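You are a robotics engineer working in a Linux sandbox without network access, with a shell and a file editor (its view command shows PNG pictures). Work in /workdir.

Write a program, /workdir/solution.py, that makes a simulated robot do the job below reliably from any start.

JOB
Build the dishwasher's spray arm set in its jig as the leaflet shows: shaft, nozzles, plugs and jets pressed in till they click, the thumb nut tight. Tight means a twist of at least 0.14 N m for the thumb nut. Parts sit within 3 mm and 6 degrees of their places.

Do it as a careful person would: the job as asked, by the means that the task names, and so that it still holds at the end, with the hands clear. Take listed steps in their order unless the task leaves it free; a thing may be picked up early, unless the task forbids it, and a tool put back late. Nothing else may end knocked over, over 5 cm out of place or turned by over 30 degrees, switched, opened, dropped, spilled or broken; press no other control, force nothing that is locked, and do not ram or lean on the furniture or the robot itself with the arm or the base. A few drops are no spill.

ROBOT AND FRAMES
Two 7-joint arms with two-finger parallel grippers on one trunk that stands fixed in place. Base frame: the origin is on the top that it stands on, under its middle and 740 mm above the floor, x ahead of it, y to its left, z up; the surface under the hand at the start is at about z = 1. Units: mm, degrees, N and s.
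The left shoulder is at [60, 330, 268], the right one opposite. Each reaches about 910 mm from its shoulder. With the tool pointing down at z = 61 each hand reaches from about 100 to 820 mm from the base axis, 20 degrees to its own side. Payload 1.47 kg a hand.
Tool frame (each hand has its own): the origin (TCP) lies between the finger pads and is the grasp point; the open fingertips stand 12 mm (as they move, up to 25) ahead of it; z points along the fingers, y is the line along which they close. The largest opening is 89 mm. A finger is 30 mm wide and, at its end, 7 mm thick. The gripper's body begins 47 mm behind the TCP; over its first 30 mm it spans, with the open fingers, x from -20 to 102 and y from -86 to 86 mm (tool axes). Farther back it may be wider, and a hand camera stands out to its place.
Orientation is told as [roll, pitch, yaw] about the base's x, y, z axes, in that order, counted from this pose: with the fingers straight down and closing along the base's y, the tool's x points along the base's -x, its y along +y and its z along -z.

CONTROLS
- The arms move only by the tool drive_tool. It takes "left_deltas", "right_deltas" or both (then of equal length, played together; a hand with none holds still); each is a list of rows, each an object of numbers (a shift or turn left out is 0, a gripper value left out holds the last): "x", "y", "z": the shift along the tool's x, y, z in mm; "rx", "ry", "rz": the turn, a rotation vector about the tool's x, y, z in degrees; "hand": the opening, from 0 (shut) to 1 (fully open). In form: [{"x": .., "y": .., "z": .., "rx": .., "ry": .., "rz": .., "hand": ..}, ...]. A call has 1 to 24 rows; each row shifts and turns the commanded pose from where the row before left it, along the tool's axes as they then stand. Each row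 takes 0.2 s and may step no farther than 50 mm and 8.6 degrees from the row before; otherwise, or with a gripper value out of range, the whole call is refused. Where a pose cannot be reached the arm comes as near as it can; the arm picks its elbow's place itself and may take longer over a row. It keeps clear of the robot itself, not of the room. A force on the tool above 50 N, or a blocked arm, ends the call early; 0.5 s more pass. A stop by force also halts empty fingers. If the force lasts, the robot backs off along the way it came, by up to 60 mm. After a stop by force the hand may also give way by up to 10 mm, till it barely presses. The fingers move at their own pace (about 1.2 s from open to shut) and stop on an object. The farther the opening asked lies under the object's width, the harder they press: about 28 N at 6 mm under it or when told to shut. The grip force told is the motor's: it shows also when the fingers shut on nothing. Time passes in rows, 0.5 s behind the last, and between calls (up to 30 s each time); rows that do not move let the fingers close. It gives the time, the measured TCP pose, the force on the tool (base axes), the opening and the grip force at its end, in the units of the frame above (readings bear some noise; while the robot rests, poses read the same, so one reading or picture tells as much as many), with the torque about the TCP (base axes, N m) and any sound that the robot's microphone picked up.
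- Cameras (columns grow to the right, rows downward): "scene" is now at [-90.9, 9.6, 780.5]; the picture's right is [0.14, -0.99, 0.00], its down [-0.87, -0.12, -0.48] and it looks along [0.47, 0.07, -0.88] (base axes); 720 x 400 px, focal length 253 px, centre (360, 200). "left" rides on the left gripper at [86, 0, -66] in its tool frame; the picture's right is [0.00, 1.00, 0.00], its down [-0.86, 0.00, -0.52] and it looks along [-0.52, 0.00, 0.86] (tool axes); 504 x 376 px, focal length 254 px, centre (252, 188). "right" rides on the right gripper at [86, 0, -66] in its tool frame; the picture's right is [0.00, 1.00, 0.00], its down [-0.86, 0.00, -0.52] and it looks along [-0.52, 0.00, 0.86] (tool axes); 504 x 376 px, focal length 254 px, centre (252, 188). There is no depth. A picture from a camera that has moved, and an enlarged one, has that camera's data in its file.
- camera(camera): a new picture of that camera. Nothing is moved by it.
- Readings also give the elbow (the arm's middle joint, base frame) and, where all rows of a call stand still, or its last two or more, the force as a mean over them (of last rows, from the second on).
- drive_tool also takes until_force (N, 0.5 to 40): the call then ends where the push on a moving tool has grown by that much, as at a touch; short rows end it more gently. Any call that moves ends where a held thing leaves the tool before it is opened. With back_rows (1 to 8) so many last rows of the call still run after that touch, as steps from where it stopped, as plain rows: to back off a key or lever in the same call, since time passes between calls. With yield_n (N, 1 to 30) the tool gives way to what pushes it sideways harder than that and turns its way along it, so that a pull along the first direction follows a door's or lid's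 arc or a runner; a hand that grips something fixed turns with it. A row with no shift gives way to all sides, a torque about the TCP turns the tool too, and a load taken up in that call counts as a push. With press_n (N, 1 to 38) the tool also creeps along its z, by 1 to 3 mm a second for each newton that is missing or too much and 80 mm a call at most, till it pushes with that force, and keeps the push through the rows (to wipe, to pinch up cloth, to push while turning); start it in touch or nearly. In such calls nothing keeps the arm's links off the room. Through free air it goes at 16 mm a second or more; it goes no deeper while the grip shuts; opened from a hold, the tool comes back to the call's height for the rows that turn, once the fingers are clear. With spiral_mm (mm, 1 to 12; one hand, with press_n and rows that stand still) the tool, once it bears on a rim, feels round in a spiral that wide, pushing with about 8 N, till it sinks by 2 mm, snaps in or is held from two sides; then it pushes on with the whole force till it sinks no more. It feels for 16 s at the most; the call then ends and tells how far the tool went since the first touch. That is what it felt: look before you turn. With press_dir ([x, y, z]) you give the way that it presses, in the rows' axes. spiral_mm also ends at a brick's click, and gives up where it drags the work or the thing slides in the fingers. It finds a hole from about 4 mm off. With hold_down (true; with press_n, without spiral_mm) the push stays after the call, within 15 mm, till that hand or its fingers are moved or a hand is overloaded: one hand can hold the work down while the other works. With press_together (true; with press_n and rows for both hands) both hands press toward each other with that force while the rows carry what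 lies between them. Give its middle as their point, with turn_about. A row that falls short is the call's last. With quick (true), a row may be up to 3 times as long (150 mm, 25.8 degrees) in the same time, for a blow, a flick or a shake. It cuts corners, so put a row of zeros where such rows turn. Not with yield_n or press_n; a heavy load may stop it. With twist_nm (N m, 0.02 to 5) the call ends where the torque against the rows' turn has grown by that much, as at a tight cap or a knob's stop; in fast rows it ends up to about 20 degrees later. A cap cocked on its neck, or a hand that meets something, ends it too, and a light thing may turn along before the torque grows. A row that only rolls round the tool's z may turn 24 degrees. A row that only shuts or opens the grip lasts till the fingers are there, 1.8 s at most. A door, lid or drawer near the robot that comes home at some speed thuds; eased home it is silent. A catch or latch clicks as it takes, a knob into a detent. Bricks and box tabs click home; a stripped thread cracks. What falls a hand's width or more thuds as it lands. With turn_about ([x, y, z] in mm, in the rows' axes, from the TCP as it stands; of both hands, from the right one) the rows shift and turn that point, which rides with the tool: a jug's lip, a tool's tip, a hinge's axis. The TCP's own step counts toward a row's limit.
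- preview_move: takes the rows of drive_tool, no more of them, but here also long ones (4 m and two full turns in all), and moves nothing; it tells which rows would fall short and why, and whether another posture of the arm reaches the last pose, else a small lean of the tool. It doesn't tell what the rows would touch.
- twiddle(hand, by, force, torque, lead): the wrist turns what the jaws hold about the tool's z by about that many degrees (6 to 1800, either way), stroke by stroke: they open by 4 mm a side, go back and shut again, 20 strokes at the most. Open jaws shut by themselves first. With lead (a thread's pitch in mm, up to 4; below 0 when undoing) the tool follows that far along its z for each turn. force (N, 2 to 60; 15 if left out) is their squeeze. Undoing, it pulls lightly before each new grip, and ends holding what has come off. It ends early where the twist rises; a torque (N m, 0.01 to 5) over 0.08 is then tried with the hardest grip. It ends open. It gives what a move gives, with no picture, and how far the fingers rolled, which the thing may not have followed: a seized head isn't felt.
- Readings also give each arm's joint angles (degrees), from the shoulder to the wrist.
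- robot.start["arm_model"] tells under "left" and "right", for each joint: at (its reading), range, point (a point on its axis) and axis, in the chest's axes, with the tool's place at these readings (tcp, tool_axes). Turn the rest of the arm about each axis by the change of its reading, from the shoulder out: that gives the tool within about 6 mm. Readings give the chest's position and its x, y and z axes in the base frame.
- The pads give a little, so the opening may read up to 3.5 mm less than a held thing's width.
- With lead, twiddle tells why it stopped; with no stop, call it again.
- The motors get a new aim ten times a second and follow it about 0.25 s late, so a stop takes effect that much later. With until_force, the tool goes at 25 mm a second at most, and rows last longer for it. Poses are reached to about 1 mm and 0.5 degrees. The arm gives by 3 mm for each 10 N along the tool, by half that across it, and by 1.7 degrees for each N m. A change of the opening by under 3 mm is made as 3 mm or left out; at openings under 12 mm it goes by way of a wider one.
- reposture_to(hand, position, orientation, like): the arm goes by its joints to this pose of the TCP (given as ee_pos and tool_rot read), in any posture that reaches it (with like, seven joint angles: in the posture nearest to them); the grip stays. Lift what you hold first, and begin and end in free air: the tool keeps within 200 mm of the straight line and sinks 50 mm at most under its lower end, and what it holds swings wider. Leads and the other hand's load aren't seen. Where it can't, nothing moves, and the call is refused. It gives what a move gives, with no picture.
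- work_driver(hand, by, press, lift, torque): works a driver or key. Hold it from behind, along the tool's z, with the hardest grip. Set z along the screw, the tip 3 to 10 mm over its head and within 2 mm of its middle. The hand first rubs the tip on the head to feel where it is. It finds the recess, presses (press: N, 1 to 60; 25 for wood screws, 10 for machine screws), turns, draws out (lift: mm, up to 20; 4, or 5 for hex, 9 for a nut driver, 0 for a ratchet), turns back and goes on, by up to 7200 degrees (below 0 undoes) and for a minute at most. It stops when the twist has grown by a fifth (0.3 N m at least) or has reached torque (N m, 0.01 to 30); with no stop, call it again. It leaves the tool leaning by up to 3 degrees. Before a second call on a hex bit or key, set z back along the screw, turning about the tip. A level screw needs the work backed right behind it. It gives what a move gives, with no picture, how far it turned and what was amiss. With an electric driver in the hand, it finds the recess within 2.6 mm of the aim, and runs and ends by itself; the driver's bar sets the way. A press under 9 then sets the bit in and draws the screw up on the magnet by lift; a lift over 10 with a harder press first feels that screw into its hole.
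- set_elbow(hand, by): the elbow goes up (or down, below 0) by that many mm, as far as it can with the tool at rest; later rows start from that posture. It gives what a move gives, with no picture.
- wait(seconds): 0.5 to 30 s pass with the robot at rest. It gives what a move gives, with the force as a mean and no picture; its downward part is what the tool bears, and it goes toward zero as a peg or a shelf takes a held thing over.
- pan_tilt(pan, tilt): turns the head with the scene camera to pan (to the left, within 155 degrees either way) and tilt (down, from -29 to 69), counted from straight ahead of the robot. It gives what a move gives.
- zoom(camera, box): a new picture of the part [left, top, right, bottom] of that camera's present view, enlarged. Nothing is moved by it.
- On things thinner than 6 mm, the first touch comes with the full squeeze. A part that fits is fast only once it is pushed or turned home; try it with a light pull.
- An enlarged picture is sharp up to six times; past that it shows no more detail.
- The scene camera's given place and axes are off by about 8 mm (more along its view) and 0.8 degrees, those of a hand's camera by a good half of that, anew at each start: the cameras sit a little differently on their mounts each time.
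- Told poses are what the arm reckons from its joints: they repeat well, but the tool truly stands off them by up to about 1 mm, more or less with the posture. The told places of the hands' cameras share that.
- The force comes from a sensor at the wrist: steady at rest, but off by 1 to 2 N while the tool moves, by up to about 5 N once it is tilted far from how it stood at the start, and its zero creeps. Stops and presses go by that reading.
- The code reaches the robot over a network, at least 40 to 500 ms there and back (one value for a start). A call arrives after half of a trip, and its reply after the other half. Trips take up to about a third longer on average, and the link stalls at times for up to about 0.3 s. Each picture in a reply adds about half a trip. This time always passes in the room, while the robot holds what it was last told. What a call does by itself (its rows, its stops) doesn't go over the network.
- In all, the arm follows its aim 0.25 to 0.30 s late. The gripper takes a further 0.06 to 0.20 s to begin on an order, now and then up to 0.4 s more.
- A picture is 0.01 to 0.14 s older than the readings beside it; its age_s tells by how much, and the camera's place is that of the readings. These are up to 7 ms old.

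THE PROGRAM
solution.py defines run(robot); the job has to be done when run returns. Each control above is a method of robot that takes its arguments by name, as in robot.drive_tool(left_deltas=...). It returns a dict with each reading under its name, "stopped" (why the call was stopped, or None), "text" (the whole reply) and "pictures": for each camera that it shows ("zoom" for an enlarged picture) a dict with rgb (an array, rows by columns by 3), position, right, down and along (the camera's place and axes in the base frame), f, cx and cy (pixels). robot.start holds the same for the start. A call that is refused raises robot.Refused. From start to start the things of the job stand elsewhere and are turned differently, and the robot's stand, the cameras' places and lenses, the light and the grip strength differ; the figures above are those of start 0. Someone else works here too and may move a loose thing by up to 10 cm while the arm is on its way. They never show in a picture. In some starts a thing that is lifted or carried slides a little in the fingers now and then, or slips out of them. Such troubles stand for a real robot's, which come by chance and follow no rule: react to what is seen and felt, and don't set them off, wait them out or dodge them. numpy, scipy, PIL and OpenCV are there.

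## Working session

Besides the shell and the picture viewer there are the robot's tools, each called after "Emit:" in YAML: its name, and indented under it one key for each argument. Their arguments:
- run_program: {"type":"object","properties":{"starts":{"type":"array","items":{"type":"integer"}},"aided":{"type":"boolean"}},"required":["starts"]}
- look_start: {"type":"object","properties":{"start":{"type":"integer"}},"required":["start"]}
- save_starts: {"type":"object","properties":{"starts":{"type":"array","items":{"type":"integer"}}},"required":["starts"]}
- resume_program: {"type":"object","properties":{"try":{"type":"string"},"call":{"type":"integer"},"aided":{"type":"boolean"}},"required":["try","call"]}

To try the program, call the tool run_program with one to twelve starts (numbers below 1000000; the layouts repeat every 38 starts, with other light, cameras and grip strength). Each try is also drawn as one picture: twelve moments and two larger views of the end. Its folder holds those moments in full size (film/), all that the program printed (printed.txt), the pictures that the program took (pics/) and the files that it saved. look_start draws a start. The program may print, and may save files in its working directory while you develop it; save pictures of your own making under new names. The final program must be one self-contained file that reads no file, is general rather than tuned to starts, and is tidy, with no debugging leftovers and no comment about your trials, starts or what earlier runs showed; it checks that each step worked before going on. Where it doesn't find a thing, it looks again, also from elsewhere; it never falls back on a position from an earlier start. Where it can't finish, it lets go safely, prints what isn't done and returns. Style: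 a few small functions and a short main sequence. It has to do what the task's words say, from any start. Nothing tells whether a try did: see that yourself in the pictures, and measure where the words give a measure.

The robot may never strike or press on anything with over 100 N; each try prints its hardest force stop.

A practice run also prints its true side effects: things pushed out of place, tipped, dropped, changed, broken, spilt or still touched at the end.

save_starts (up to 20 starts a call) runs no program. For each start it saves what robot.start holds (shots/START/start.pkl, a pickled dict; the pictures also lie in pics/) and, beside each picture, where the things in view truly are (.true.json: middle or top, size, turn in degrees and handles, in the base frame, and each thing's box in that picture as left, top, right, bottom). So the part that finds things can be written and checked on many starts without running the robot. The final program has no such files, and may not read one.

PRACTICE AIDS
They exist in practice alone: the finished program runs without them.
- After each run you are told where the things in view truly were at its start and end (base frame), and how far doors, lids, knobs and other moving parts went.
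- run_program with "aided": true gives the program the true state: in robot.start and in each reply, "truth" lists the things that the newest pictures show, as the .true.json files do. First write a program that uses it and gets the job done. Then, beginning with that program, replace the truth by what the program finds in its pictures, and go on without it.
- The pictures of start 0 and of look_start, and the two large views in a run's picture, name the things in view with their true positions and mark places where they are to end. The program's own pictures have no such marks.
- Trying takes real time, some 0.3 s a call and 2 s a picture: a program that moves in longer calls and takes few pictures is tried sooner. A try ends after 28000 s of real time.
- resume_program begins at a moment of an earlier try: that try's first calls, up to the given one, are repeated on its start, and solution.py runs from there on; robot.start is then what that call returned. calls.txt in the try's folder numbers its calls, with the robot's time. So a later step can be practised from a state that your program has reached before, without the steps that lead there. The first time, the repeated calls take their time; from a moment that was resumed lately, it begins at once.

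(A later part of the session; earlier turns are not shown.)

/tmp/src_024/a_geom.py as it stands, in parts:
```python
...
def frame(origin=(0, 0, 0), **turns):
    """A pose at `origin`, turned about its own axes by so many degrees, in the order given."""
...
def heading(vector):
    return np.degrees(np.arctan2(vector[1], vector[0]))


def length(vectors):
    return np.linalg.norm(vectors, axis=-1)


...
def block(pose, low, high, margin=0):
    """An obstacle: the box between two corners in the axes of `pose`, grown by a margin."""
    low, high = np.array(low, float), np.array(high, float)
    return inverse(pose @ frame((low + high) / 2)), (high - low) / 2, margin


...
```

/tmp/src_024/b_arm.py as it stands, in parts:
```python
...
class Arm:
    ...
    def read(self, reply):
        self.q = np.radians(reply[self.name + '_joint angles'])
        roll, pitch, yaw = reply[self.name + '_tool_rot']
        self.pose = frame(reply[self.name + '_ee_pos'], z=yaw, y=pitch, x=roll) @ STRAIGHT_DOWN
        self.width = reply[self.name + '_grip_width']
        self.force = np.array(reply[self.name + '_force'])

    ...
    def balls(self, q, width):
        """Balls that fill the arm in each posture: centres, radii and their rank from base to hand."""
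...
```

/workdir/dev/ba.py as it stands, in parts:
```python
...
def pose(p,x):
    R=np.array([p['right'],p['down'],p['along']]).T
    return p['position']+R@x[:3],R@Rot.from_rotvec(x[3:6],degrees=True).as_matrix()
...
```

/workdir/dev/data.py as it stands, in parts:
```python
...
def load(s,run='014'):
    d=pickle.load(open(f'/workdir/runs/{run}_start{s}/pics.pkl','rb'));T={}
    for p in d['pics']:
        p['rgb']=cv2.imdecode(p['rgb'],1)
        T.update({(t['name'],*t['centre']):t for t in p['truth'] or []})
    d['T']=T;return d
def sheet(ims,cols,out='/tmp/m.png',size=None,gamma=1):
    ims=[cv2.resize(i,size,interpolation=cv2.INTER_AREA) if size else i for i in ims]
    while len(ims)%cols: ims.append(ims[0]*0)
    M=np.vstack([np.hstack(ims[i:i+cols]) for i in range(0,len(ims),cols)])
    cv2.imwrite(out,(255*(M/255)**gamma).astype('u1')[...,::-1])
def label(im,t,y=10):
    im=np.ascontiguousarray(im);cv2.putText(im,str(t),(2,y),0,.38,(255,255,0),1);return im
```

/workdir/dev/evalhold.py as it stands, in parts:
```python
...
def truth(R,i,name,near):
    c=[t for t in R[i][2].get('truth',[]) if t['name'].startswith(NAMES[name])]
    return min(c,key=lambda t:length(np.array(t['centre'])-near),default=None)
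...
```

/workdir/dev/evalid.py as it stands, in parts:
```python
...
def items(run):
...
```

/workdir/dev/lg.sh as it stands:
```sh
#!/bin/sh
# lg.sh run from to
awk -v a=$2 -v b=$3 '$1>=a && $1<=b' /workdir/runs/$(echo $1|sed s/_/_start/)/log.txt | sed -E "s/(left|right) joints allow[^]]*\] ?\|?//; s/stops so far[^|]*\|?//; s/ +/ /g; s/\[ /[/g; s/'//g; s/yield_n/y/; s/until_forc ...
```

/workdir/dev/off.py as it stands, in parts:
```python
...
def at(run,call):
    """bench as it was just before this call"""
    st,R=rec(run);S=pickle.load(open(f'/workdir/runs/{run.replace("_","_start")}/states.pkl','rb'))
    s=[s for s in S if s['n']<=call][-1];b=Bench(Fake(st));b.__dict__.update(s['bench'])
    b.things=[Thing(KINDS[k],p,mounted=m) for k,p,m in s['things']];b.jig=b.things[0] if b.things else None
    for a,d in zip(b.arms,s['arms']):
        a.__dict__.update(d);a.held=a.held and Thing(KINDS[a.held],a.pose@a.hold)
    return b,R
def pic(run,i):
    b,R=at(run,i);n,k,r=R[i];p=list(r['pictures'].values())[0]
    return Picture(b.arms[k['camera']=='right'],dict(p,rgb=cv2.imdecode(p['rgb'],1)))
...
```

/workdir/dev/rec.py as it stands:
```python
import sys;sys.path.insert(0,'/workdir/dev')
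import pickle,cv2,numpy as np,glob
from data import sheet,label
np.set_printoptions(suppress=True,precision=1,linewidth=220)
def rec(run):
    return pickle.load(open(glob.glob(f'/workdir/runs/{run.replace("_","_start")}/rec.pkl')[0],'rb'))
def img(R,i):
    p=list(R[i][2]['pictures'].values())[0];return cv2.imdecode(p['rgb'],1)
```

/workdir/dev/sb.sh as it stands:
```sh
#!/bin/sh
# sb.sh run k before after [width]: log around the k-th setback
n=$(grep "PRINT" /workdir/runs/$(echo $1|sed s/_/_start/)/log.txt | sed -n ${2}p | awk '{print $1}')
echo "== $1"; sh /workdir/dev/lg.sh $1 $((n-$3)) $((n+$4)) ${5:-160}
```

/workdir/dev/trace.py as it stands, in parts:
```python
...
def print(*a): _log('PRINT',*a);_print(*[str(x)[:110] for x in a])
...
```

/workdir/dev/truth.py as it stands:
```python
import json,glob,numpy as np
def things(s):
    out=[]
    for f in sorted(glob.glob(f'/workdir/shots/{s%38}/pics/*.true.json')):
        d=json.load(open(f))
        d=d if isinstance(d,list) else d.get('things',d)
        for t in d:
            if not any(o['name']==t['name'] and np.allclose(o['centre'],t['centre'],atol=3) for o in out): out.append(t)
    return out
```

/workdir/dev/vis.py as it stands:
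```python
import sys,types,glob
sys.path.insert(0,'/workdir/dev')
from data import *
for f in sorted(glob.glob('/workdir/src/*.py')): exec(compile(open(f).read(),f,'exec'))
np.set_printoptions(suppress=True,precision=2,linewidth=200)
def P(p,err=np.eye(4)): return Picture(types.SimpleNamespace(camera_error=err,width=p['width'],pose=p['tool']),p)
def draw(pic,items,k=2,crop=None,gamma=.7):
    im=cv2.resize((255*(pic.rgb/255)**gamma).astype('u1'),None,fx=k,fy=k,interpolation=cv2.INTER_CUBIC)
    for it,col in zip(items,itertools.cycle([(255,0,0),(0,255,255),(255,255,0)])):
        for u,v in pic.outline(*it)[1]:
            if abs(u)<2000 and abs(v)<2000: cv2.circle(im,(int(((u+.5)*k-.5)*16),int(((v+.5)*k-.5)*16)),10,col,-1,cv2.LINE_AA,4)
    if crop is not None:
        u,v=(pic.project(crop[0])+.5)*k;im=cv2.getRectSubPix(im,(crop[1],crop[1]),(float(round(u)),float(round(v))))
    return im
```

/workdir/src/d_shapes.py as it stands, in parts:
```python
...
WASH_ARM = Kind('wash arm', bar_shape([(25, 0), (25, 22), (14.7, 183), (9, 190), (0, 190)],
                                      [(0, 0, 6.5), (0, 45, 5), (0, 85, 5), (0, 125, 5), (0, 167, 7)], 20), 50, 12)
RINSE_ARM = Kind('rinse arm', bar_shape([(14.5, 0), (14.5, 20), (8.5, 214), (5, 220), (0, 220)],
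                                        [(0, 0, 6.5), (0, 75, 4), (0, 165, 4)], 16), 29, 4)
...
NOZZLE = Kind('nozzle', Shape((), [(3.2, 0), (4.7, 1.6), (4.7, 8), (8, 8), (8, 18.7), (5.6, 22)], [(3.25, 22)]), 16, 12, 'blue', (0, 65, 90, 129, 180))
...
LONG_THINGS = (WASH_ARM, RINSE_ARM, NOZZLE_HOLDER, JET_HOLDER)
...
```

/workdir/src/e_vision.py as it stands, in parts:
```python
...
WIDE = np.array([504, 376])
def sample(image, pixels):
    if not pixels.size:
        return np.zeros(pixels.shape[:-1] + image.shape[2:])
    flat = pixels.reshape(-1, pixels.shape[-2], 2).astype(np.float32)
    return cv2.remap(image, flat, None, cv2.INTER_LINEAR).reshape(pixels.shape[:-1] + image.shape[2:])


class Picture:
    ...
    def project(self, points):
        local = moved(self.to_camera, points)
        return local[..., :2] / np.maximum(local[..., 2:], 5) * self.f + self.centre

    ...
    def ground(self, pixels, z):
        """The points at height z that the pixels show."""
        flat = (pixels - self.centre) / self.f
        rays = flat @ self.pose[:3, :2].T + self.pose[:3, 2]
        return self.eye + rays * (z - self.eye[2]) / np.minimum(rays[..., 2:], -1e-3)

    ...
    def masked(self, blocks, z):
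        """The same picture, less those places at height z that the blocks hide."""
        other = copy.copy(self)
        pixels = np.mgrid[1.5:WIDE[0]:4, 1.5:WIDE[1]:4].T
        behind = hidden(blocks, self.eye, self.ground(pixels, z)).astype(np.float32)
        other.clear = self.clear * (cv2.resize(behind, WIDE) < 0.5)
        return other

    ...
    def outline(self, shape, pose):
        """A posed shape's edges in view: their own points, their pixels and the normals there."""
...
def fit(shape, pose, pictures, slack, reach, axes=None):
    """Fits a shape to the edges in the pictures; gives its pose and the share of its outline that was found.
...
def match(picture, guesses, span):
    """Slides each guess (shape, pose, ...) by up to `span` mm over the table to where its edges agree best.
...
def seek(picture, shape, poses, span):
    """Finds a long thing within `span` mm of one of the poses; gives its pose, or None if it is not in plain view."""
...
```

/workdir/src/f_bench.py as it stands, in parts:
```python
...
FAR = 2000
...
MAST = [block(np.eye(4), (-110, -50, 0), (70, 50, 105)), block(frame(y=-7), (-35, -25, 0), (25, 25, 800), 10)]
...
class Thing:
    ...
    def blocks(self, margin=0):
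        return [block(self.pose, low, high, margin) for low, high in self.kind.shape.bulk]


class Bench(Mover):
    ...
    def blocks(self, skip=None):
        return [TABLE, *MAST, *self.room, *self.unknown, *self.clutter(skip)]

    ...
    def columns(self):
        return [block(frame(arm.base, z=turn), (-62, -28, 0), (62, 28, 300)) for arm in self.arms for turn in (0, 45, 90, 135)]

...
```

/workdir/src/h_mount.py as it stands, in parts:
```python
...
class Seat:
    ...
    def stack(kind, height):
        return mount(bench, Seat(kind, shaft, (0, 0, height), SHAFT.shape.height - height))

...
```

View /tmp/m.png

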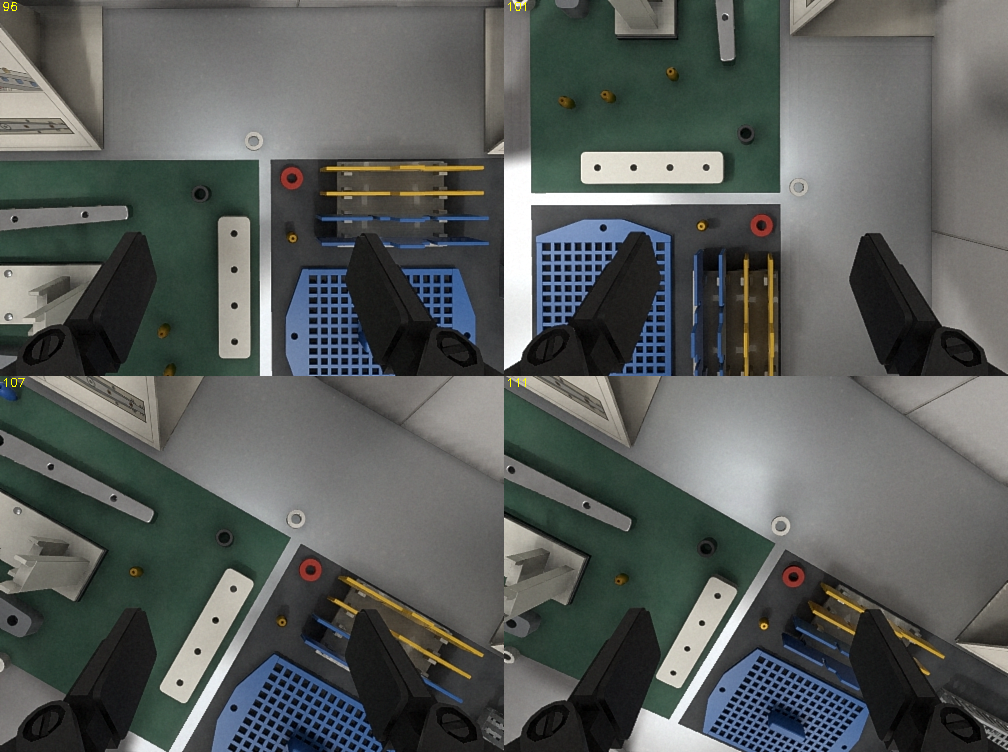

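```bash
cd /workdir && cat > dev/alltruth.py <<'E'
import pickle,glob,numpy as np,sys,os,re
sys.path.insert(0,'/workdir/dev')
import truth
np.set_printoptions(suppress=True,precision=1,linewidth=220)
C='/tmp/alltruth.pkl'
D=pickle.load(open(C,'rb')) if os.path.exists(C) else {}
for f in sorted(glob.glob('/workdir/runs/*/rec.pkl')):
    run=f.split('/')[-2]
    if run in D: continue
    try: st,R=pickle.load(open(f,'rb'))
    except Exception as e: D[run]=[];continue
    out=[]
    for r in [st]+[x[2] for x in R[:130] if isinstance(x[2],dict)]:
        for t in r.get('truth',[]) or []:
            if not any(o['name']==t['name'] and np.allclose(o['centre'],t['centre'],atol=3) for o in out): out.append(t)
    D[run]=out
pickle.dump(D,open(C,'wb'))
E
cat > /tmp/a.py <<'E'
exec(open('/workdir/dev/alltruth.py').read())
for run,T in D.items():
    j=[t for t in T if 'jig' in t['name']]
    if not j or not run.startswith('025'): continue
    J=np.array(j[0]['centre'])*(1,1,0)
    print(run,J,j[0].get('yaw'))
    for t in T:
        c=np.array(t['centre'])-J
        if -720<c[1]<-425 and 'divider' not in t['name']: print('   ',t['name'],c,t.get('size'),t.get('yaw'))
print([t for t in D['025_start27'] if 'divider' in t['name']])
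E
python3 /tmp/a.py | cut -c1-1500
```

```text
025_start0 [369. 130.   0.] -90.0
    seal ring [ 160. -441.    6.] [29.0, 28.0, 8.0] 58.0
    seal ring [ 160. -441.   66.] [29.0, 28.0, 8.0] 58.0
025_start18 [370. 180.   0.] -90.0
025_start2 [369. 330.   0.] -90.0
    bearing bush [  93. -446.    7.] [24.0, 23.0, 10.0] -53.0
    cover grid [ -57. -583.   17.] [248.0, 176.0, 30.0] -90.0
025_start21 [370. -70.   0.] -90.0
    cover grid [ -58. -583.   17.] [248.0, 176.0, 30.0] -90.0
025_start24 [369.  30.   0.] -90.0
    rinse jet [  57. -430.    7.] [14.0, 14.0, 21.0] 63.0
025_start30 [320. -20.   0.] -90.0
025_start35 [369. 330.   0.] -90.0
025_start8 [369.  30.   0.] -90.0
    seal ring [  86. -447.    6.] [29.0, 28.0, 8.0] 32.0
    seal ring [  86. -448.   66.] [29.0, 28.0, 8.0] 31.0
[]
```

```bash
cd /workdir && cat > /tmp/a.py <<'E'
exec(open('/workdir/dev/off.py').read())
ims=[]
for s in (0,2,18,35,6,30,8,7,21,24,9,27):
    run=f'025_{s}';st,R=rec(run)
    b,_=at(run,110);J=b.jig.pose[:3,3]
    best=None
    for i in range(0,110):
        if R[i][0]=='camera':
            p=list(R[i][2]['pictures'].values())[0]
            d=np.linalg.norm(np.array(p['position'])[:2]-J[:2]-(80,-520))
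            if best is None or d<best[0]: best=(d,i)
    p=pic(run,best[1])
    xs=np.arange(230,-200,-1.);ys=np.arange(-400,-720,-1.)
    G=np.stack([*np.meshgrid(xs,ys,indexing='ij'),np.full((len(xs),len(ys)),2.)],-1)+J*(1,1,0)
    im=sample(p.rgb,p.project(G)).astype('u1')
    for y in (-470,-500): im[::3,int(-400-y)]=(255,0,0)
    for x in (0,100): im[int(230-x),::3]=(255,0,0)
    ims.append(label(im,f'{s} {(p.eye-J).round()}'))
sheet(ims,4)
E
python3 /tmp/a.py
```

```text
(no output)
```

View /tmp/m.png

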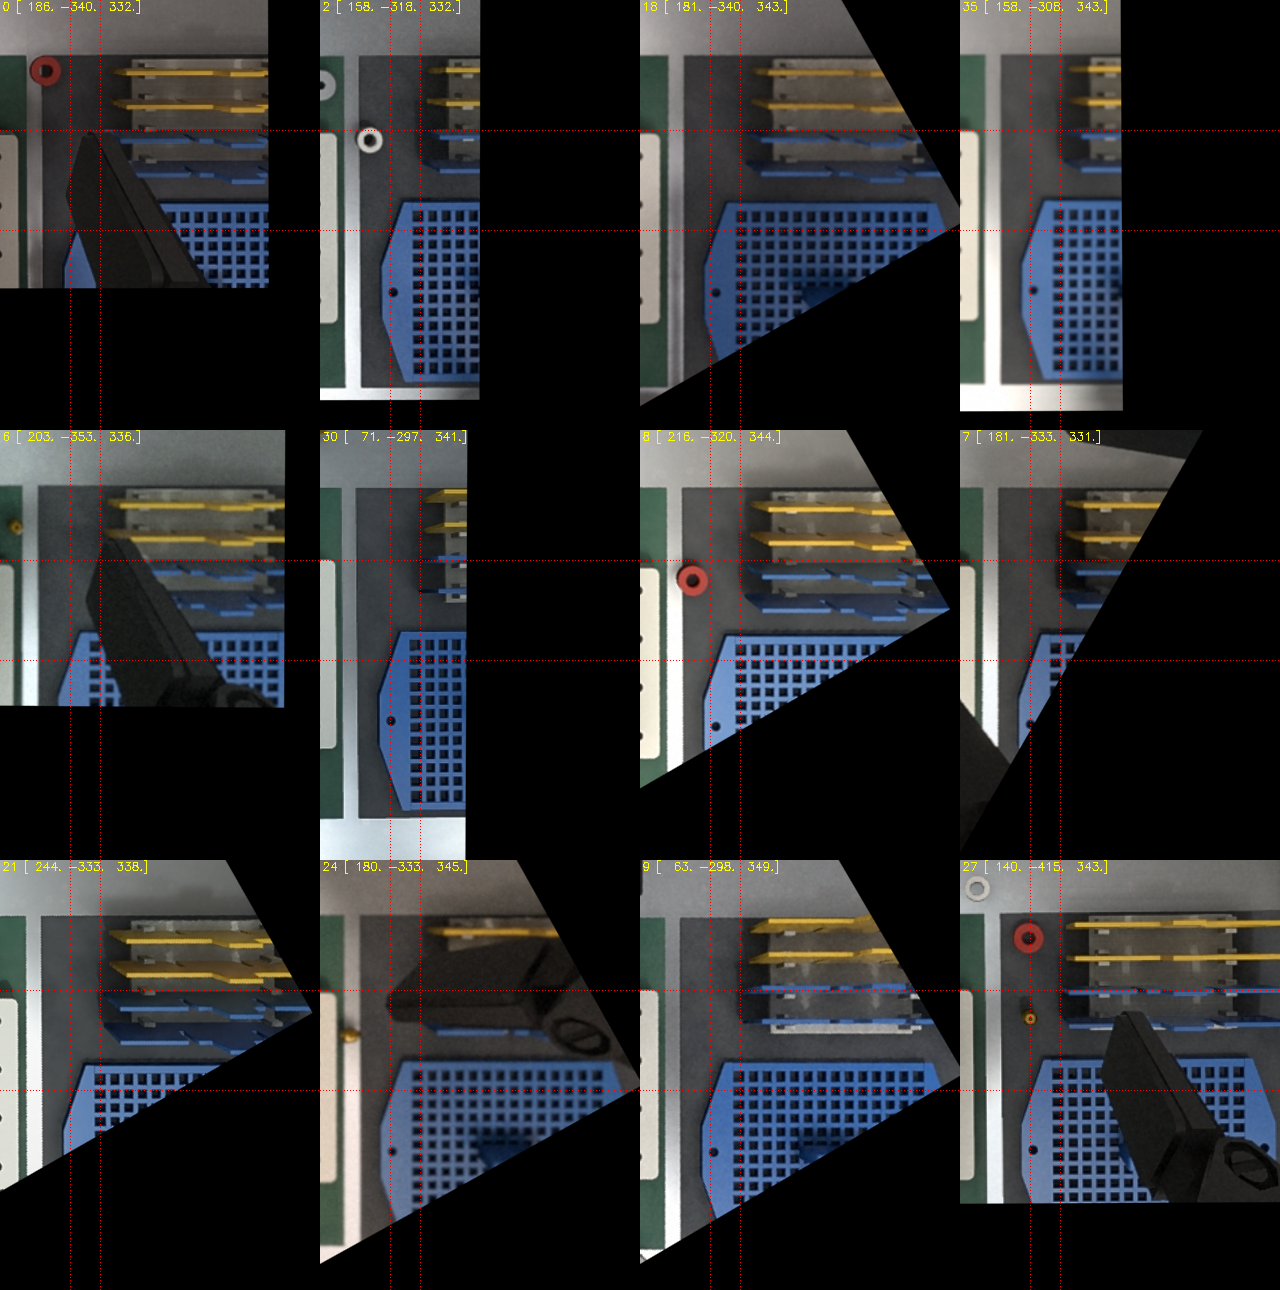

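```bash
cd /workdir && cat > /tmp/a.py <<'E'
import sys;sys.path.insert(0,'/workdir/dev')
import truth,numpy as np
seen=set()
for s in range(38):
    for t in truth.things(s):
        if t['name'] not in seen: seen.add(t['name']);print(s,{k:v for k,v in t.items() if k not in('box',)})
E
python3 /tmp/a.py | cut -c1-200; sh dev/sb.sh 025_24 1 16 30 190
```

```text
0 {'name': 'seal ring', 'centre': [529.0, -311.0, 6.0], 'size': [29.0, 28.0, 8.0], 'yaw': 58.0, 'tilt': 0, 'foot_top_z': [2.0, 10.0]}
0 {'name': 'bearing bush', 'centre': [518.0, 10.0, 7.0], 'size': [24.0, 23.0, 10.0], 'yaw': 95.0, 'tilt': 0, 'foot_top_z': [2.0, 12.0]}
0 {'name': 'spacer sleeve', 'centre': [159.0, -113.0, 12.0], 'size': [22.0, 21.0, 24.0], 'yaw': -77.0, 'tilt': 0, 'foot_top_z': [0.0, 24.0]}
0 {'name': 'wash arm', 'centre': [274.0, 103.0, 12.0], 'size': [380.0, 50.0, 20.0], 'yaw': -88.0, 'tilt': 0, 'foot_top_z': [2.0, 22.0]}
0 {'name': 'rinse arm', 'centre': [461.0, 132.0, 10.0], 'size': [440.0, 29.0, 16.0], 'yaw': -94.0, 'tilt': 0, 'foot_top_z': [2.0, 18.0]}
0 {'name': 'arm shaft', 'centre': [494.0, -186.0, 64.0], 'size': [30.0, 30.0, 123.0], 'yaw': 48.0, 'tilt': 0, 'foot_top_z': [2.0, 125.0]}
0 {'name': 'flush plug', 'centre': [498.0, 498.0, 13.0], 'size': [21.0, 21.0, 22.0], 'yaw': -82.0, 'tilt': 0, 'foot_top_z': [2.0, 24.0]}
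0 {'name': 'wash nozzle', 'centre': [303.0, 355.0, 13.0], 'size': [16.0, 16.0, 22.0], 'yaw': -81.0, 'tilt': 0, 'foot_top_z': [2.0, 24.0]}
0 {'name': 'rinse jet', 'centre': [440.0, -124.0, 13.0], 'size': [14.0, 14.0, 21.0], 'yaw': 57.0, 'tilt': 0, 'foot_top_z': [2.0, 23.0]}
4 {'name': 'thumb nut', 'centre': [124.0, -195.0, 9.0], 'size': [30.0, 30.0, 17.0], 'yaw': 70.0, 'tilt': 0, 'foot_top_z': [0.0, 17.0]}
4 {'name': 'nozzle holder', 'centre': [379.0, 450.0, 10.0], 'size': [90.0, 180.0, 16.0], 'yaw': -90.0, 'tilt': 0, 'foot_top_z': [2.0, 18.0]}
4 {'name': 'leaflet', 'centre': [646.0, 130.0, 133.0], 'size': [420.0, 193.0, 265.0], 'yaw': -90.0, 'tilt': 0, 'foot_top_z': [0.0, 265.0]}
5 {'name': 'spray arm jig', 'centre': [369.0, 30.0, 55.0], 'size': [444.0, 80.0, 105.0], 'yaw': -90.0, 'tilt': 0, 'foot_top_z': [2.0, 107.0]}
10 {'name': 'jet holder', 'centre': [380.0, -462.0, 10.0], 'size': [40.0, 180.0, 16.0], 'yaw': -90.0, 'tilt': 0, 'foot_top_z': [2.0, 18.0]}
22 {'name': 'cross divider', 'centre': [499.0, -667.0, 30.0], 'size': [186.0, 4.0, 46.0], 'yaw': -90.0, 'tilt': 0, 'foot_top_z': [7.0, 53.0]}
== 025_24
 160 319.7 drive r {y: 1, uf: 7} [370.5 30.6 147.2] [0.1 -1.7 -149.4] F [1.6 2. -0.3] w 23.6 28 
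 161 324.1 drive r {y: 2, uf: 8} [370.4 30.6 94.7] [0.2 -1.8 -149.4] F [0.2 0.6 -0.1] w 23.6 28 
 162 325.4 drive r [370.4 30.6 94.6] [0.2 -1.8 -149.4] F [0.2 0.3 0. ] w 32.4 0 
 164 329.3 drive r [370.9 31.1 154.1] [0.2 -1.8 -149.4] F [0.3 0. -0.1] w 88.4 0 
 166 330.6 locate True 0.59 0.59 [-0.1 0.1 0. ] r[0. 0. -0.] at [369.3 30.5 42. ]
 166 330.6 is_in True 0.76 [0. -0. 0.] r[0.1 0.4 -0. ]
 166 330.6 MOUNT wash arm (0.0, 0.0, 38.0)
 168 336.5 drive l [212.4 329.4 459.8] [0.2 -30.1 179.9] F [-0.1 -0.6 -0.4] w 63.6 0 
 171 340.4 refresh left True wash arm[131 -62 19]t0 [-0.6 0.6 -2.6]
 173 344.7 drive l {uf: 8} [131.1 -65.2 33.9] [-0.2 -12.1 91.4] F [0.1 -0.9 -0.2] w 63.6 0 
 174 346.6 drive l [131. -65.2 34. ] [-0.2 -12. 91.4] F [0.2 -1. 0.8] w 50.0 28 
 175 348.3 drive l [131. -73.7 92.9] [0.1 -12.2 91.4] F [-0.1 -0.9 -0.5] w 26.4 2 st 4: the held thing left the tool
 175 348.3 PUTDOWN left wash arm 12
 176 354.8 PRINT Setback: the wash arm slipped out of the fingers
 181 359.5 scan right [410. 301. 239.] pics 3
 183 370.9 drive l [212.3 329.7 459.8] [0. -29.9 -179.8] F [0.2 -0.8 -0.2] w 88.8 0 
 187 373.5 scan left [371. 301. 238.] pics 3
 195 382.4 scan left [410. 301. 238.] pics 7 plug[418 102 12]t89
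 200 402.9 scan right [391. 281. 238.] pics 2
```

```bash
cd /workdir && grep -E "scan|SEARCH" runs/025_start24/log.txt | cut -c1-150; cat > /tmp/a.py <<'E'
exec(open('/workdir/dev/off.py').read())
run='025_24';st,R=rec(run)
ims=[]
for i in range(176,len(R)):
    if R[i][0]=='camera':
        p=pic(run,i);c=p.ground(WIDE/2,2)
        if length(c[:2]-(135,-66))<260: ims.append(label(img(R,i),f'{i} {c.round()}'))
print(len(ims));sheet(ims[:6],2)
E
python3 /tmp/a.py
```

```text
  18   20.2 scan right [369. 340. 239.] pics 8 nozzle holder[379 349  18]t0 nozzle[538 283  13]t0 nozzle[223 221  13]t0 plug[252 288  13]t0
  32   46.6 scan right [ 249. -205.  239.] pics 13 wash arm[131 -62  22]t0 thumb nut[ 384 -283   11]t0 seal ring[ 319 -265    6]t0 nozzle[192  74  11]
  43   79.8 scan right [ 569. -338.  239.] pics 10 jet holder[ 380 -361   18]t0 bush[ 485 -300    7]t0 sleeve[ 622 -348   12]t0 jet[ 555 -334   10]t0 
  55  107.8 scan left [610. 394. 238.] pics 10 nozzle[602 295  11]t0
  63  128.8 scan left [170. 115. 238.] pics 7 plug[275 160  13]t0 nozzle[201 131  11]t0
  74  144.6 scan left [503.  35. 240.] pics 10 rinse arm[443  17  18]t0
  79  171.5 scan left [111. 503. 241.] pics 3
  91  178.0 scan left [371. 370. 239.] pics 11 plug[415 213  12]t90
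 181  359.5 scan right [410. 301. 239.] pics 3
 187  373.5 scan left [371. 301. 238.] pics 3
 195  382.4 scan left [410. 301. 238.] pics 7 plug[418 102  12]t89
 200  402.9 scan right [391. 281. 238.] pics 2
 213  412.1 scan right [170. -65. 239.] pics 12
 220  434.0 scan right [ 370. -404.  239.] pics 6
 225  447.7 scan right [504.  -3. 239.] pics 4
 237  462.0 scan left [411. 323. 241.] pics 10
 240  480.8 scan left [436.  34. 239.] pics 2
 246  491.4 scan right [429. 282. 239.] pics 4
 258  502.8 scan right [ 350. -399.  239.] pics 10
 262  521.8 scan right [ 571. -184.  238.] pics 3
 269  530.0 scan right [ 192. -436.  197.] pics 6
 277  545.9 scan left [436. 116. 238.] pics 6
 285  562.3 scan right [369. 281. 238.] pics 6
 291  574.2 scan right [ 490. -140.  239.] pics 5
 297  586.0 scan right [ 371. -403.  238.] pics 5
 301  598.2 scan right [490. 195. 238.] pics 3
 304  606.4 scan right [451. -80. 239.] pics 2
 319  619.5 scan left [192. 485. 196.] pics 13
 324  642.0 scan left [351. 334. 239.] pics 4 plug[415  80  12]t89
 326  651.5 scan left [670. 541. 238.] pics 1
 332  660.3 scan right [ 591. -204.  239.] pics 4 sleeve[ 318 -161   13]t90 shaft[ 440 -393   15]t96
 337  669.1 scan right [ 390. -399.  238.] pics 4
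1
```

View /tmp/m.png

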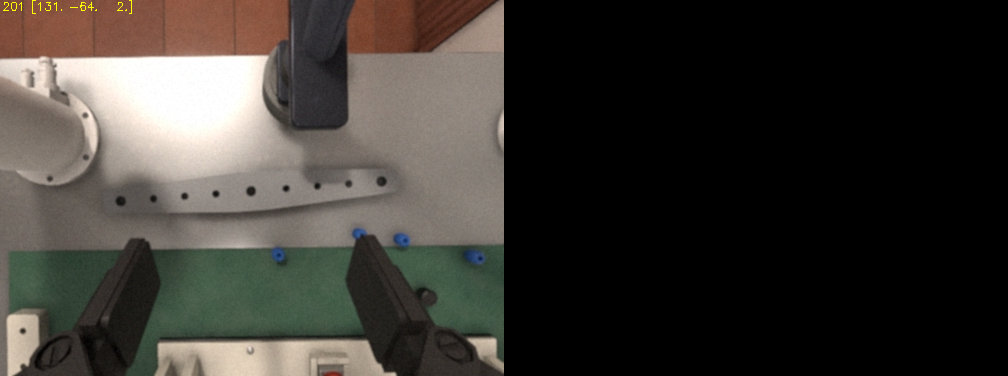

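```bash
cd /workdir && cat > /tmp/a.py <<'E'
exec(open('/workdir/dev/off.py').read())
def scanseek(run,i,kinds=LONG_THINGS):
    b,R=at(run,i);arm=b.arms[R[i][1]['camera']=='right'];p=pic(run,i)
    centres, radii, rank = arm.balls(arm.q[None], arm.width)
    own = [block(frame(centre), (0, 0, 0), (0, 0, 0), 0.75 * radius) for centre, radius in zip(centres[0, rank < 4], radii)]
    behind = block(np.eye(4), (-FAR, -FAR, 0), (-40, FAR, 30))
    wide = p.masked([behind, *own, *b.columns(), *MAST, *b.room], 12)
    centre = wide.ground(WIDE / 2, 2)
    for kind in kinds:
        w=wide.masked([e for t in b.things if t.kind is not kind for e in t.blocks()],18)
        shape=kind.shape
        ms=match(w,[(shape,frame(centre,z=t)) for t in np.arange(-90,90,1.5)],260)[:3]
        for a,_,pose in ms:
            f=fit(shape,pose,[w],(5,5,0,0,0,3),4);g=fit(shape,f[0],[w],(3,3,2,1,1,1),3)
            print(kind.name,round(a,2),pose[:3,3],round(heading(pose[:,0])),round(f[1],2),round(sample(w.clear,w.outline(shape,f[0])[1]).mean(),2),round(g[1],2),g[0][:3,3])
    return w,shape,g[0]
w,shape,pose=scanseek('025_24',201,[WASH_ARM])
sheet([draw(w,[(shape,pose)])],1)
E
python3 /tmp/a.py
```

```text
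wash arm 0.69 [135.3 -65.4   2. ] 3 0.5 1.0 0.51 [134.9 -65.6   1.3]
wash arm 0.65 [135.3 -65.4   2. ] 4 0.5 1.0 0.51 [134.9 -65.7   1.3]
wash arm 0.41 [137.8 -65.4   2. ] 2 0.42 1.0 0.51 [134.9 -65.2   0.9]
```

```bash
cd /workdir && cat > dev/evalseek.py <<'E'
exec(open('/workdir/dev/off.py').read())
import multiprocessing as mp
def scanseek(run,i,kinds=LONG_THINGS):
    b,R=at(run,i);arm=b.arms[R[i][1]['camera']=='right'];p=pic(run,i)
    if b.spots is None: return []
    centres, radii, rank = arm.balls(arm.q[None], arm.width)
    own = [block(frame(centre), (0, 0, 0), (0, 0, 0), 0.75 * radius) for centre, radius in zip(centres[0, rank < 4], radii)]
    behind = block(np.eye(4), (-FAR, -FAR, 0), (-40, FAR, 30))
    wide = p.masked([behind, *own, *b.columns(), *MAST, *b.room], 12)
    centre = wide.ground(WIDE / 2, 2);out=[]
    later,_=at(run,125)
    for kind in kinds:
        true=[t for t in later.things if t.kind is kind]
        w=wide.masked([e for t in b.things if t.kind is not kind for e in t.blocks()],18)
        shape=kind.shape
        ms=match(w,[(shape,frame(centre,z=t)) for t in np.arange(-90,90,1.5)],260)[:3]
        fs=[(fit(shape,pose,[w],(5,5,0,0,0,3),4),a) for a,_,pose in ms]
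        (pose,s),a=max(fs,key=lambda r:r[0][1]);g=fit(shape,pose,[w],(3,3,2,1,1,1),3)
        a2=match(w,[(shape,g[0])],3)[0][0]
        out.append((run,i,kind.name,a,a2,s,g[1],sample(w.clear,w.outline(shape,pose)[1]).mean(),length(pose[:2,3]-true[0].pose[:2,3]) if true else -1,
           sample(w.clear,w.outline(shape,true[0].pose)[1]).mean() if true else -1,pose[:3,3]))
    return out
def job(run):
    cv2.setNumThreads(1)
    st,R=rec(run);return [x for i in range(0,100) if R[i][0]=='camera' for x in scanseek(run,i)]
if __name__=='__main__':
    with mp.Pool(2) as P: out=sum(P.map(job,sys.argv[1:],1),[])
    pickle.dump(out,open('/tmp/seek.pkl','wb'))
E
time OMP_NUM_THREADS=1 python3 dev/evalseek.py 025_0 025_2 025_18 025_35 025_6 025_30 025_8 025_7 025_21 025_24 025_9 025_27
cat > /tmp/b.py <<'E'
import pickle,numpy as np
out=pickle.load(open('/tmp/seek.pkl','rb'))
for k in ('wash arm','rinse arm','nozzle holder','jet holder'):
    T=[o for o in out if o[2]==k and 0<=o[8]<10 and o[7]>0.6];F=[o for o in out if o[2]==k and o[8]>=10 and o[7]>0.6]
    print(k,len(T),len(F),'missed in view',[(o[0],o[1],round(o[9],2)) for o in out if o[2]==k and o[8]>=10 and o[9]>0.7])
    print(' true',[tuple(np.round(o[3:8],2).tolist()) for o in sorted(T,key=lambda o:o[6])[:6]])
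    print(' false',[(o[0],o[1],*np.round(o[3:9],2).tolist()) for o in sorted(F,key=lambda o:-o[6])[:5]])
E
python3 /tmp/b.py
```

```text
wash arm 27 54 missed in view []
 true [(0.73, 0.74, 0.6, 0.63, 0.97), (0.91, 0.89, 0.65, 0.69, 1.0), (0.47, 0.62, 0.59, 0.69, 0.87), (0.58, 0.65, 0.71, 0.73, 0.75), (0.55, 0.81, 0.72, 0.78, 0.93), (0.53, 0.54, 0.79, 0.8, 0.63)]
 false [('025_6', 68, 0.28, 0.25, 0.34, 0.34, 0.69, 281.97), ('025_24', 64, 0.45, 0.35, 0.33, 0.33, 0.94, 323.52), ('025_0', 6, 0.38, 0.34, 0.31, 0.31, 1.0, 206.3), ('025_35', 6, 0.26, 0.25, 0.3, 0.31, 0.67, 420.54), ('025_18', 65, 0.42, 0.35, 0.28, 0.29, 0.85, 169.42)]
rinse arm 12 68 missed in view []
 true [(0.58, 0.83, 0.75, 0.76, 1.0), (0.78, 0.82, 0.78, 0.78, 1.0), (0.79, 0.81, 0.82, 0.82, 0.96), (0.8, 0.82, 0.82, 0.83, 1.0), (0.83, 0.84, 0.8, 0.83, 1.0), (0.57, 0.84, 0.84, 0.84, 0.97)]
 false [('025_0', 24, 0.42, 0.39, 0.45, 0.45, 0.67, 149.72), ('025_2', 59, 0.31, 0.26, 0.44, 0.43, 0.62, 155.17), ('025_27', 96, 0.35, 0.32, 0.39, 0.39, 0.63, 411.59), ('025_8', 25, 0.38, 0.37, 0.38, 0.38, 0.72, 467.73), ('025_6', 6, 0.38, 0.38, 0.38, 0.38, 0.82, 146.26)]
nozzle holder 28 50 missed in view [('025_21', 73, np.float32(0.74))]
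 true [(0.5, 0.5, 0.53, 0.61, 0.65), (0.52, 0.56, 0.48, 0.62, 0.73), (0.8, 0.81, 0.45, 0.65, 1.0), (0.61, 0.67, 0.57, 0.65, 0.85), (0.55, 0.63, 0.57, 0.66, 0.81), (0.62, 0.63, 0.55, 0.66, 0.81)]
 false [('025_18', 33, 0.42, 0.39, 0.4, 0.42, 0.71, 689.03), ('025_27', 57, 0.19, 0.2, 0.41, 0.42, 0.6, 115.11), ('025_7', 73, 0.21, 0.21, 0.38, 0.38, 0.61, 118.01), ('025_0', 35, 0.29, 0.28, 0.38, 0.38, 0.66, 736.82), ('025_7', 25, 0.4, 0.39, 0.37, 0.38, 0.81, 735.13)]
jet holder 21 74 missed in view []
 true [(0.56, 0.59, 0.65, 0.7, 0.76), (0.75, 0.78, 0.61, 0.7, 1.0), (0.56, 0.57, 0.73, 0.75, 0.72), (0.47, 0.45, 0.72, 0.75, 0.62), (0.81, 0.81, 0.69, 0.76, 1.0), (0.8, 0.8, 0.67, 0.78, 1.0)]
 false [('025_9', 39, 0.51, 0.53, 0.66, 0.69, 0.72, 685.96), ('025_2', 59, 0.42, 0.42, 0.57, 0.57, 0.73, 713.74), ('025_7', 6, 0.56, 0.56, 0.5, 0.53, 1.0, 685.07), ('025_2', 50, 0.47, 0.5, 0.5, 0.52, 0.95, 760.74), ('025_9', 77, 0.49, 0.53, 0.51, 0.52, 1.0, 736.15)]
real	7m20.417s
user	14m12.183s
sys	0m4.731s
```

```bash
cd /workdir && grep -h -A1 "left the tool" runs/*/log.txt | sed -E 's/ +/ /g' | cut -c1-190 | grep -v "^--" | tail -50
```

```text
 166 369.4 drive l [498.3 498.1 97.8] [ -0.5 0. -165. ] F [ 0.2 0. -0.2] w 0.0 21 stopped in row 5 (left hand): the held thing left the tool
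 166 369.4 PRINT Trying again: the plug slipped out of the fingers
 541 1166.8 repos l [446.5 240.9 230.2] [-0.2 0.5 87.4] F [-0.1 0.8 -0.3] w 0.0 22 heard: thud | stopped (left hand): the held thing left the tool
 541 1166.8 PRINT Trying again: the jet slipped out of the fingers
 514 933.7 drive l [ 416.6 -238.8 85. ] [ 0. -25.9 -3.8] F [ 0.1 0.1 -0.5] w 0.0 23 left joints allow a turn about the tool's z of: [90.0, -310.0] | stopped in row 4 (left hand): the held th
 514 933.7 PRINT Trying again: the jet slipped out of the fingers
 186 369.7 drive l [140. -63.4 43.1] [12. 0.1 91.9] F [-0.3 -0.4 0.7] w 0.0 18 left joints allow a turn about the tool's z of: [200.0, -210.0] | stopped in row 1 (left hand): the held thing 
 187 371.7 drive l [140.3 -63.5 43. ] [12. 0.1 91.9] F [-0.1 -0.7 -0.5] w 57.2 0 left joints allow a turn about the tool's z of: [200.0, -210.0]
 266 575.9 repos r [315.5 71.4 173.6] [ -0.4 0.1 -127.4] F [-0.8 1.2 2.5] w 0.0 23 heard: thud | stopped (right hand): the held thing left the tool
 266 575.9 PRINT Setback: the nozzle slipped out of the fingers
 175 348.3 drive l [131. -73.7 92.9] [ 0.1 -12.2 91.4] F [-0.1 -0.9 -0.5] w 26.4 2 stopped in row 4 (left hand): the held thing left the tool
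 175 348.3 PUTDOWN left wash arm 12
 392 793.1 drive r [459.8 29.2 93.2] [17.8 0.4 89.5] F [ 0.5 -0.9 -0.2] w 0.0 7 stopped in row 4 (right hand): the held thing left the tool
 392 793.1 PRINT Setback: the rinse arm slipped out of the fingers
 538 1072.5 drive r [ 447. -301.6 89.7] [ 0.1 0.5 -119.9] F [ 0. -1.5 0. ] w 0.0 12 stopped in row 5 (right hand): the held thing left the tool
 538 1072.5 PRINT Setback: the bush slipped out of the fingers
```

```bash
cd /workdir && sh dev/sb.sh 025_9 2 18 45 190
```

```text
== 025_9
 292 631.3 drive r [369.8 -58.8 92.2] [0.1 -24. 89.8] F [0.1 0.7 -0.3] w 29.6 0 
 295 634.8 refresh right True nozzle[371 -26 13]t0 [0.2 0.2 -0. ]
 297 639.4 drive r {uf: 8} [371.3 -24.7 42.2] [-0.1 0.1 150.2] F [-0.7 0.3 6. ] w 30.0 1 
 298 641.0 drive r [371.6 -23.4 43. ] [-0.5 0. 150.3] F [1.3 2.3 5.3] w 16.0 24 
 302 645.7 hold 0.44 [-2.2 0.3 0.6] r[-0. -6.1 -0. ] at [-1.7 0.3 41.6]
 303 645.7 locate True 0.89 0.89 [1.5 1.7 -0. ] r[0. 0. -0.2] at [269.9 -55.9 64. ]
 305 650.6 drive r {uf: 6} [266.3 -55.4 116.8] [-0.2 5.9 179.6] F [0. -0.2 -0.1] w 16.0 25 
 305 650.6 home [267.1 -55.7 105.5] now [266.3 -55.4 116.8]
 306 653.8 drive r {y: 1, uf: 7} [267.8 -55.6 112.1] [0. 6.2 179.6] F [-0.9 -0.5 0.6] w 16.0 24 st 12: FORCE
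 307 658.0 drive r {y: 2.5, uf: 26} [266.5 -53.7 110.7] [-0.5 7.1 179.6] F [-0.7 -0.3 1.1] w 16.4 25 st 18: FORCE
 308 658.0 hold 0.43 [6. -0.3 -2.1] r[0. 16. -0.1] at [4.3 -0. 39.5]
 309 661.5 PRINT Setback: the nozzle did not find its way in
 309 661.5 PUTDOWN right nozzle 10
 313 675.0 drive r {uf: 3} [371.2 -29.1 41.8] [-0.1 -10.1 120.3] F [-0.2 0.1 0.5] w 16.4 25 st 20: FORCE
 314 676.8 drive r [371.1 -29.2 41.6] [0. -10.1 120.3] F [-0.9 -0.4 -0.6] w 24.1 0 
 316 680.0 drive r [376.4 -37.1 100.8] [-0.1 -10.1 120.3] F [-0.2 0.1 -0.3] w 30.0 0 
 319 682.7 refresh right True nozzle[379 -22 10]t90 [9.2 4.5 -3.1]
 322 687.0 refresh right True nozzle[380 -22 10]t90 [0.4 0.7 0. ]
 324 691.6 drive r {uf: 8} [380.5 -21.2 41.4] [-0.1 9.6 -170.6] F [-0.1 -0.2 0.9] w 30.4 1 st 10: FORCE
 325 692.9 drive r [380.1 -21.2 41.6] [-0.1 9.6 -170.6] F [-0.5 -0.3 0.8] w 23.1 0 
 326 694.1 PRINT Setback: the fingers missed the nozzle
 328 701.8 drive l [212.3 330.1 460.3] [0. -30. 180.] F [-1.1 0.6 -0.2] w 30.0 0 
 331 705.6 refresh left True nozzle[159 412 13]t0 [1.9 2. 0. ]
 333 710.4 drive l {uf: 8} [162.1 419.7 37.6] [-0.2 -24.2 -119.9] F [-0.6 0.8 -0.3] w 30.0 0 
 334 712.0 drive l [162.1 419.7 37.5] [-0.2 -24.2 -119.9] F [-0.5 0.8 -0.1] w 16.0 25 
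 335 713.7 PUTDOWN left nozzle 24
 338 726.3 drive l {uf: 3} [483.1 457.2 35. ] [-0.1 -23.8 -30.1] F [0.2 0.2 -0.6] w 16.0 25 st 21: FORCE
 339 727.8 drive l [483.1 457.2 34.9] [-0.1 -23.8 -30.1] F [0.3 0.2 -1.3] w 23.7 0 
 341 730.9 drive l [463.7 467.8 90. ] [-0.1 -23.8 -30.1] F [0.5 0. -1.4] w 29.6 0 
 344 734.3 refresh left True nozzle[490 453 11]t0 [-0.3 -0.1 0.6]
 346 739.0 drive l {uf: 8} [489.7 452.7 37. ] [-0.4 0.1 -45. ] F [-0.5 0.1 -0.8] w 29.6 0 
 347 740.4 drive l [489.7 452.7 37.2] [-0.4 0.1 -45. ] F [-0.4 0.1 -0.6] w 16.0 25 
 353 750.8 hold 0.63 [0.1 0. 0. ] r[0. -0.6 0. ] at [0. 0. 37.2]
 354 750.8 locate True 0.77 0.77 [0.7 1.5 -0. ] r[0. 0. 0.2] at [270.6 -54.4 63.9]
```

```bash
cd /workdir && grep -E "scan|SEARCH" runs/025_start9/log.txt | cut -c1-250 | head -14; cat > /tmp/a.py <<'E'
exec(open('/workdir/dev/off.py').read())
run='025_9';st,R=rec(run)
b,_=at(run,296)
for t in b.things: print(t.kind.name,t.middle,round(heading(t.pose[:,0]),1))
for i,x in enumerate(R):
    if isinstance(x[2],dict):
        for t in x[2].get('truth',[]):
            if t['name']=='rinse arm':
                k=(tuple(t['centre']),t['yaw'])
                if k!=globals().get('last'): print(i,k);last=k
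ims=[]
for i in (294,318,321):
    p=pic(run,i);b,_=at(run,i+1)
    ims.append(draw(p,[(t.kind.shape,t.pose) for t in b.things if t.kind in(RINSE_ARM,NOZZLE)],1))
sheet(ims,2)
E
python3 /tmp/a.py
```

```text
  18   13.6 scan left [350. 426. 238.] pics 12 nozzle holder[278 349  18]t0 plug[466 347  11]t0 plug[324 282  13]t0 nozzle[347 239  13]t0 nozzle[105 443  11]t0 nozzle[219 444  13]t0 nozzle[157 410  13]t0 nozzle[131 247  13]t0
  37   51.1 scan left [ 365. -246.  239.] pics 17 jet holder[ 278 -362   18]t0 bush[ 389 -310    7]t0 sleeve[ 314 -259   14]t0 jet[ 412 -183   12]t0 thumb nut[  29 -182    9]t0 shaft[ 512 -230   15]t1 jet[113 -70  10]t0
  50   98.6 scan right [130.  74. 238.] pics 11 wash arm[173 -16  22]t0 bush[69 27  5]t0 nozzle[ 94 216  11]t0
  54  130.5 scan left [516. 454. 238.] pics 2
  62  142.5 scan left [ 510. -312.  238.] pics 5 seal ring[ 509 -347    4]t0 jet[ 528 -293    7]t90
  71  157.5 scan left [311.   7. 238.] pics 8 jet[ 341 -108   12]t0
  76  177.8 scan left [150. 493. 238.] pics 4
  83  191.4 scan left [311. 301. 241.] pics 6
 428  897.6 scan right [130. -21. 238.] pics 6 bush[69 26  5]t0
 432  910.5 scan right [351. -40. 238.] pics 3 rinse arm[399  63  18]t0 nozzle[379 -22  10]t90
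 437  921.8 scan right [331.  -7. 239.] pics 4 nozzle[379 -22  10]t90
 442  931.0 scan right [351.  28. 238.] pics 4 nozzle[379 -21  10]t90
 449  940.7 scan right [336. -26. 239.] pics 6 sleeve[104  18  11]t90
 455  958.3 scan left [350. -33. 239.] pics 3 nozzle[379 -23  10]t90
jig [267.7  27.3  14. ] 0.5
leaflet [442.6  32.7   0. ] -0.0
nozzle holder [278.4 348.8  18. ] -89.9
nozzle [105.4 443.3  11. ] 0.0
nozzle [218.6 444.3  13. ] -0.0
nozzle [156.8 409.9  13. ] -0.1
jet holder [ 277.6 -362.3   18. ] 90.0
sleeve [ 313.5 -259.    14.1] 0.1
jet [ 411.9 -183.    12.5] 0.0
thumb nut [  29.1 -181.9    8.6] -0.0
jet [113.  -69.8  10.5] -0.0
jet [ 528.2 -293.2    7. ] -97.4
jet [ 341.4 -108.2   12.5] 0.0
shaft [267.7  27.3  29. ] 0.5
seal ring [267.7  27.3  38.2] 0.5
bush [267.7  27.3  47.2] 0.5
wash arm [267.7  27.3  72. ] 0.5
plug [ 269.2 -139.7   75. ] 0.5
plug [266.1 194.3  75. ] 0.5
nozzle [268.1 -17.7  75. ] 0.5
nozzle [267.2  72.3  75. ] 0.5
nozzle [370.5 -26.3  13. ] -0.0
0 ((396.0, 63.0, 10.0), -89.0)
289 ((398.0, 63.0, 10.0), -87.0)
313 ((400.0, 64.0, 10.0), -86.0)
```

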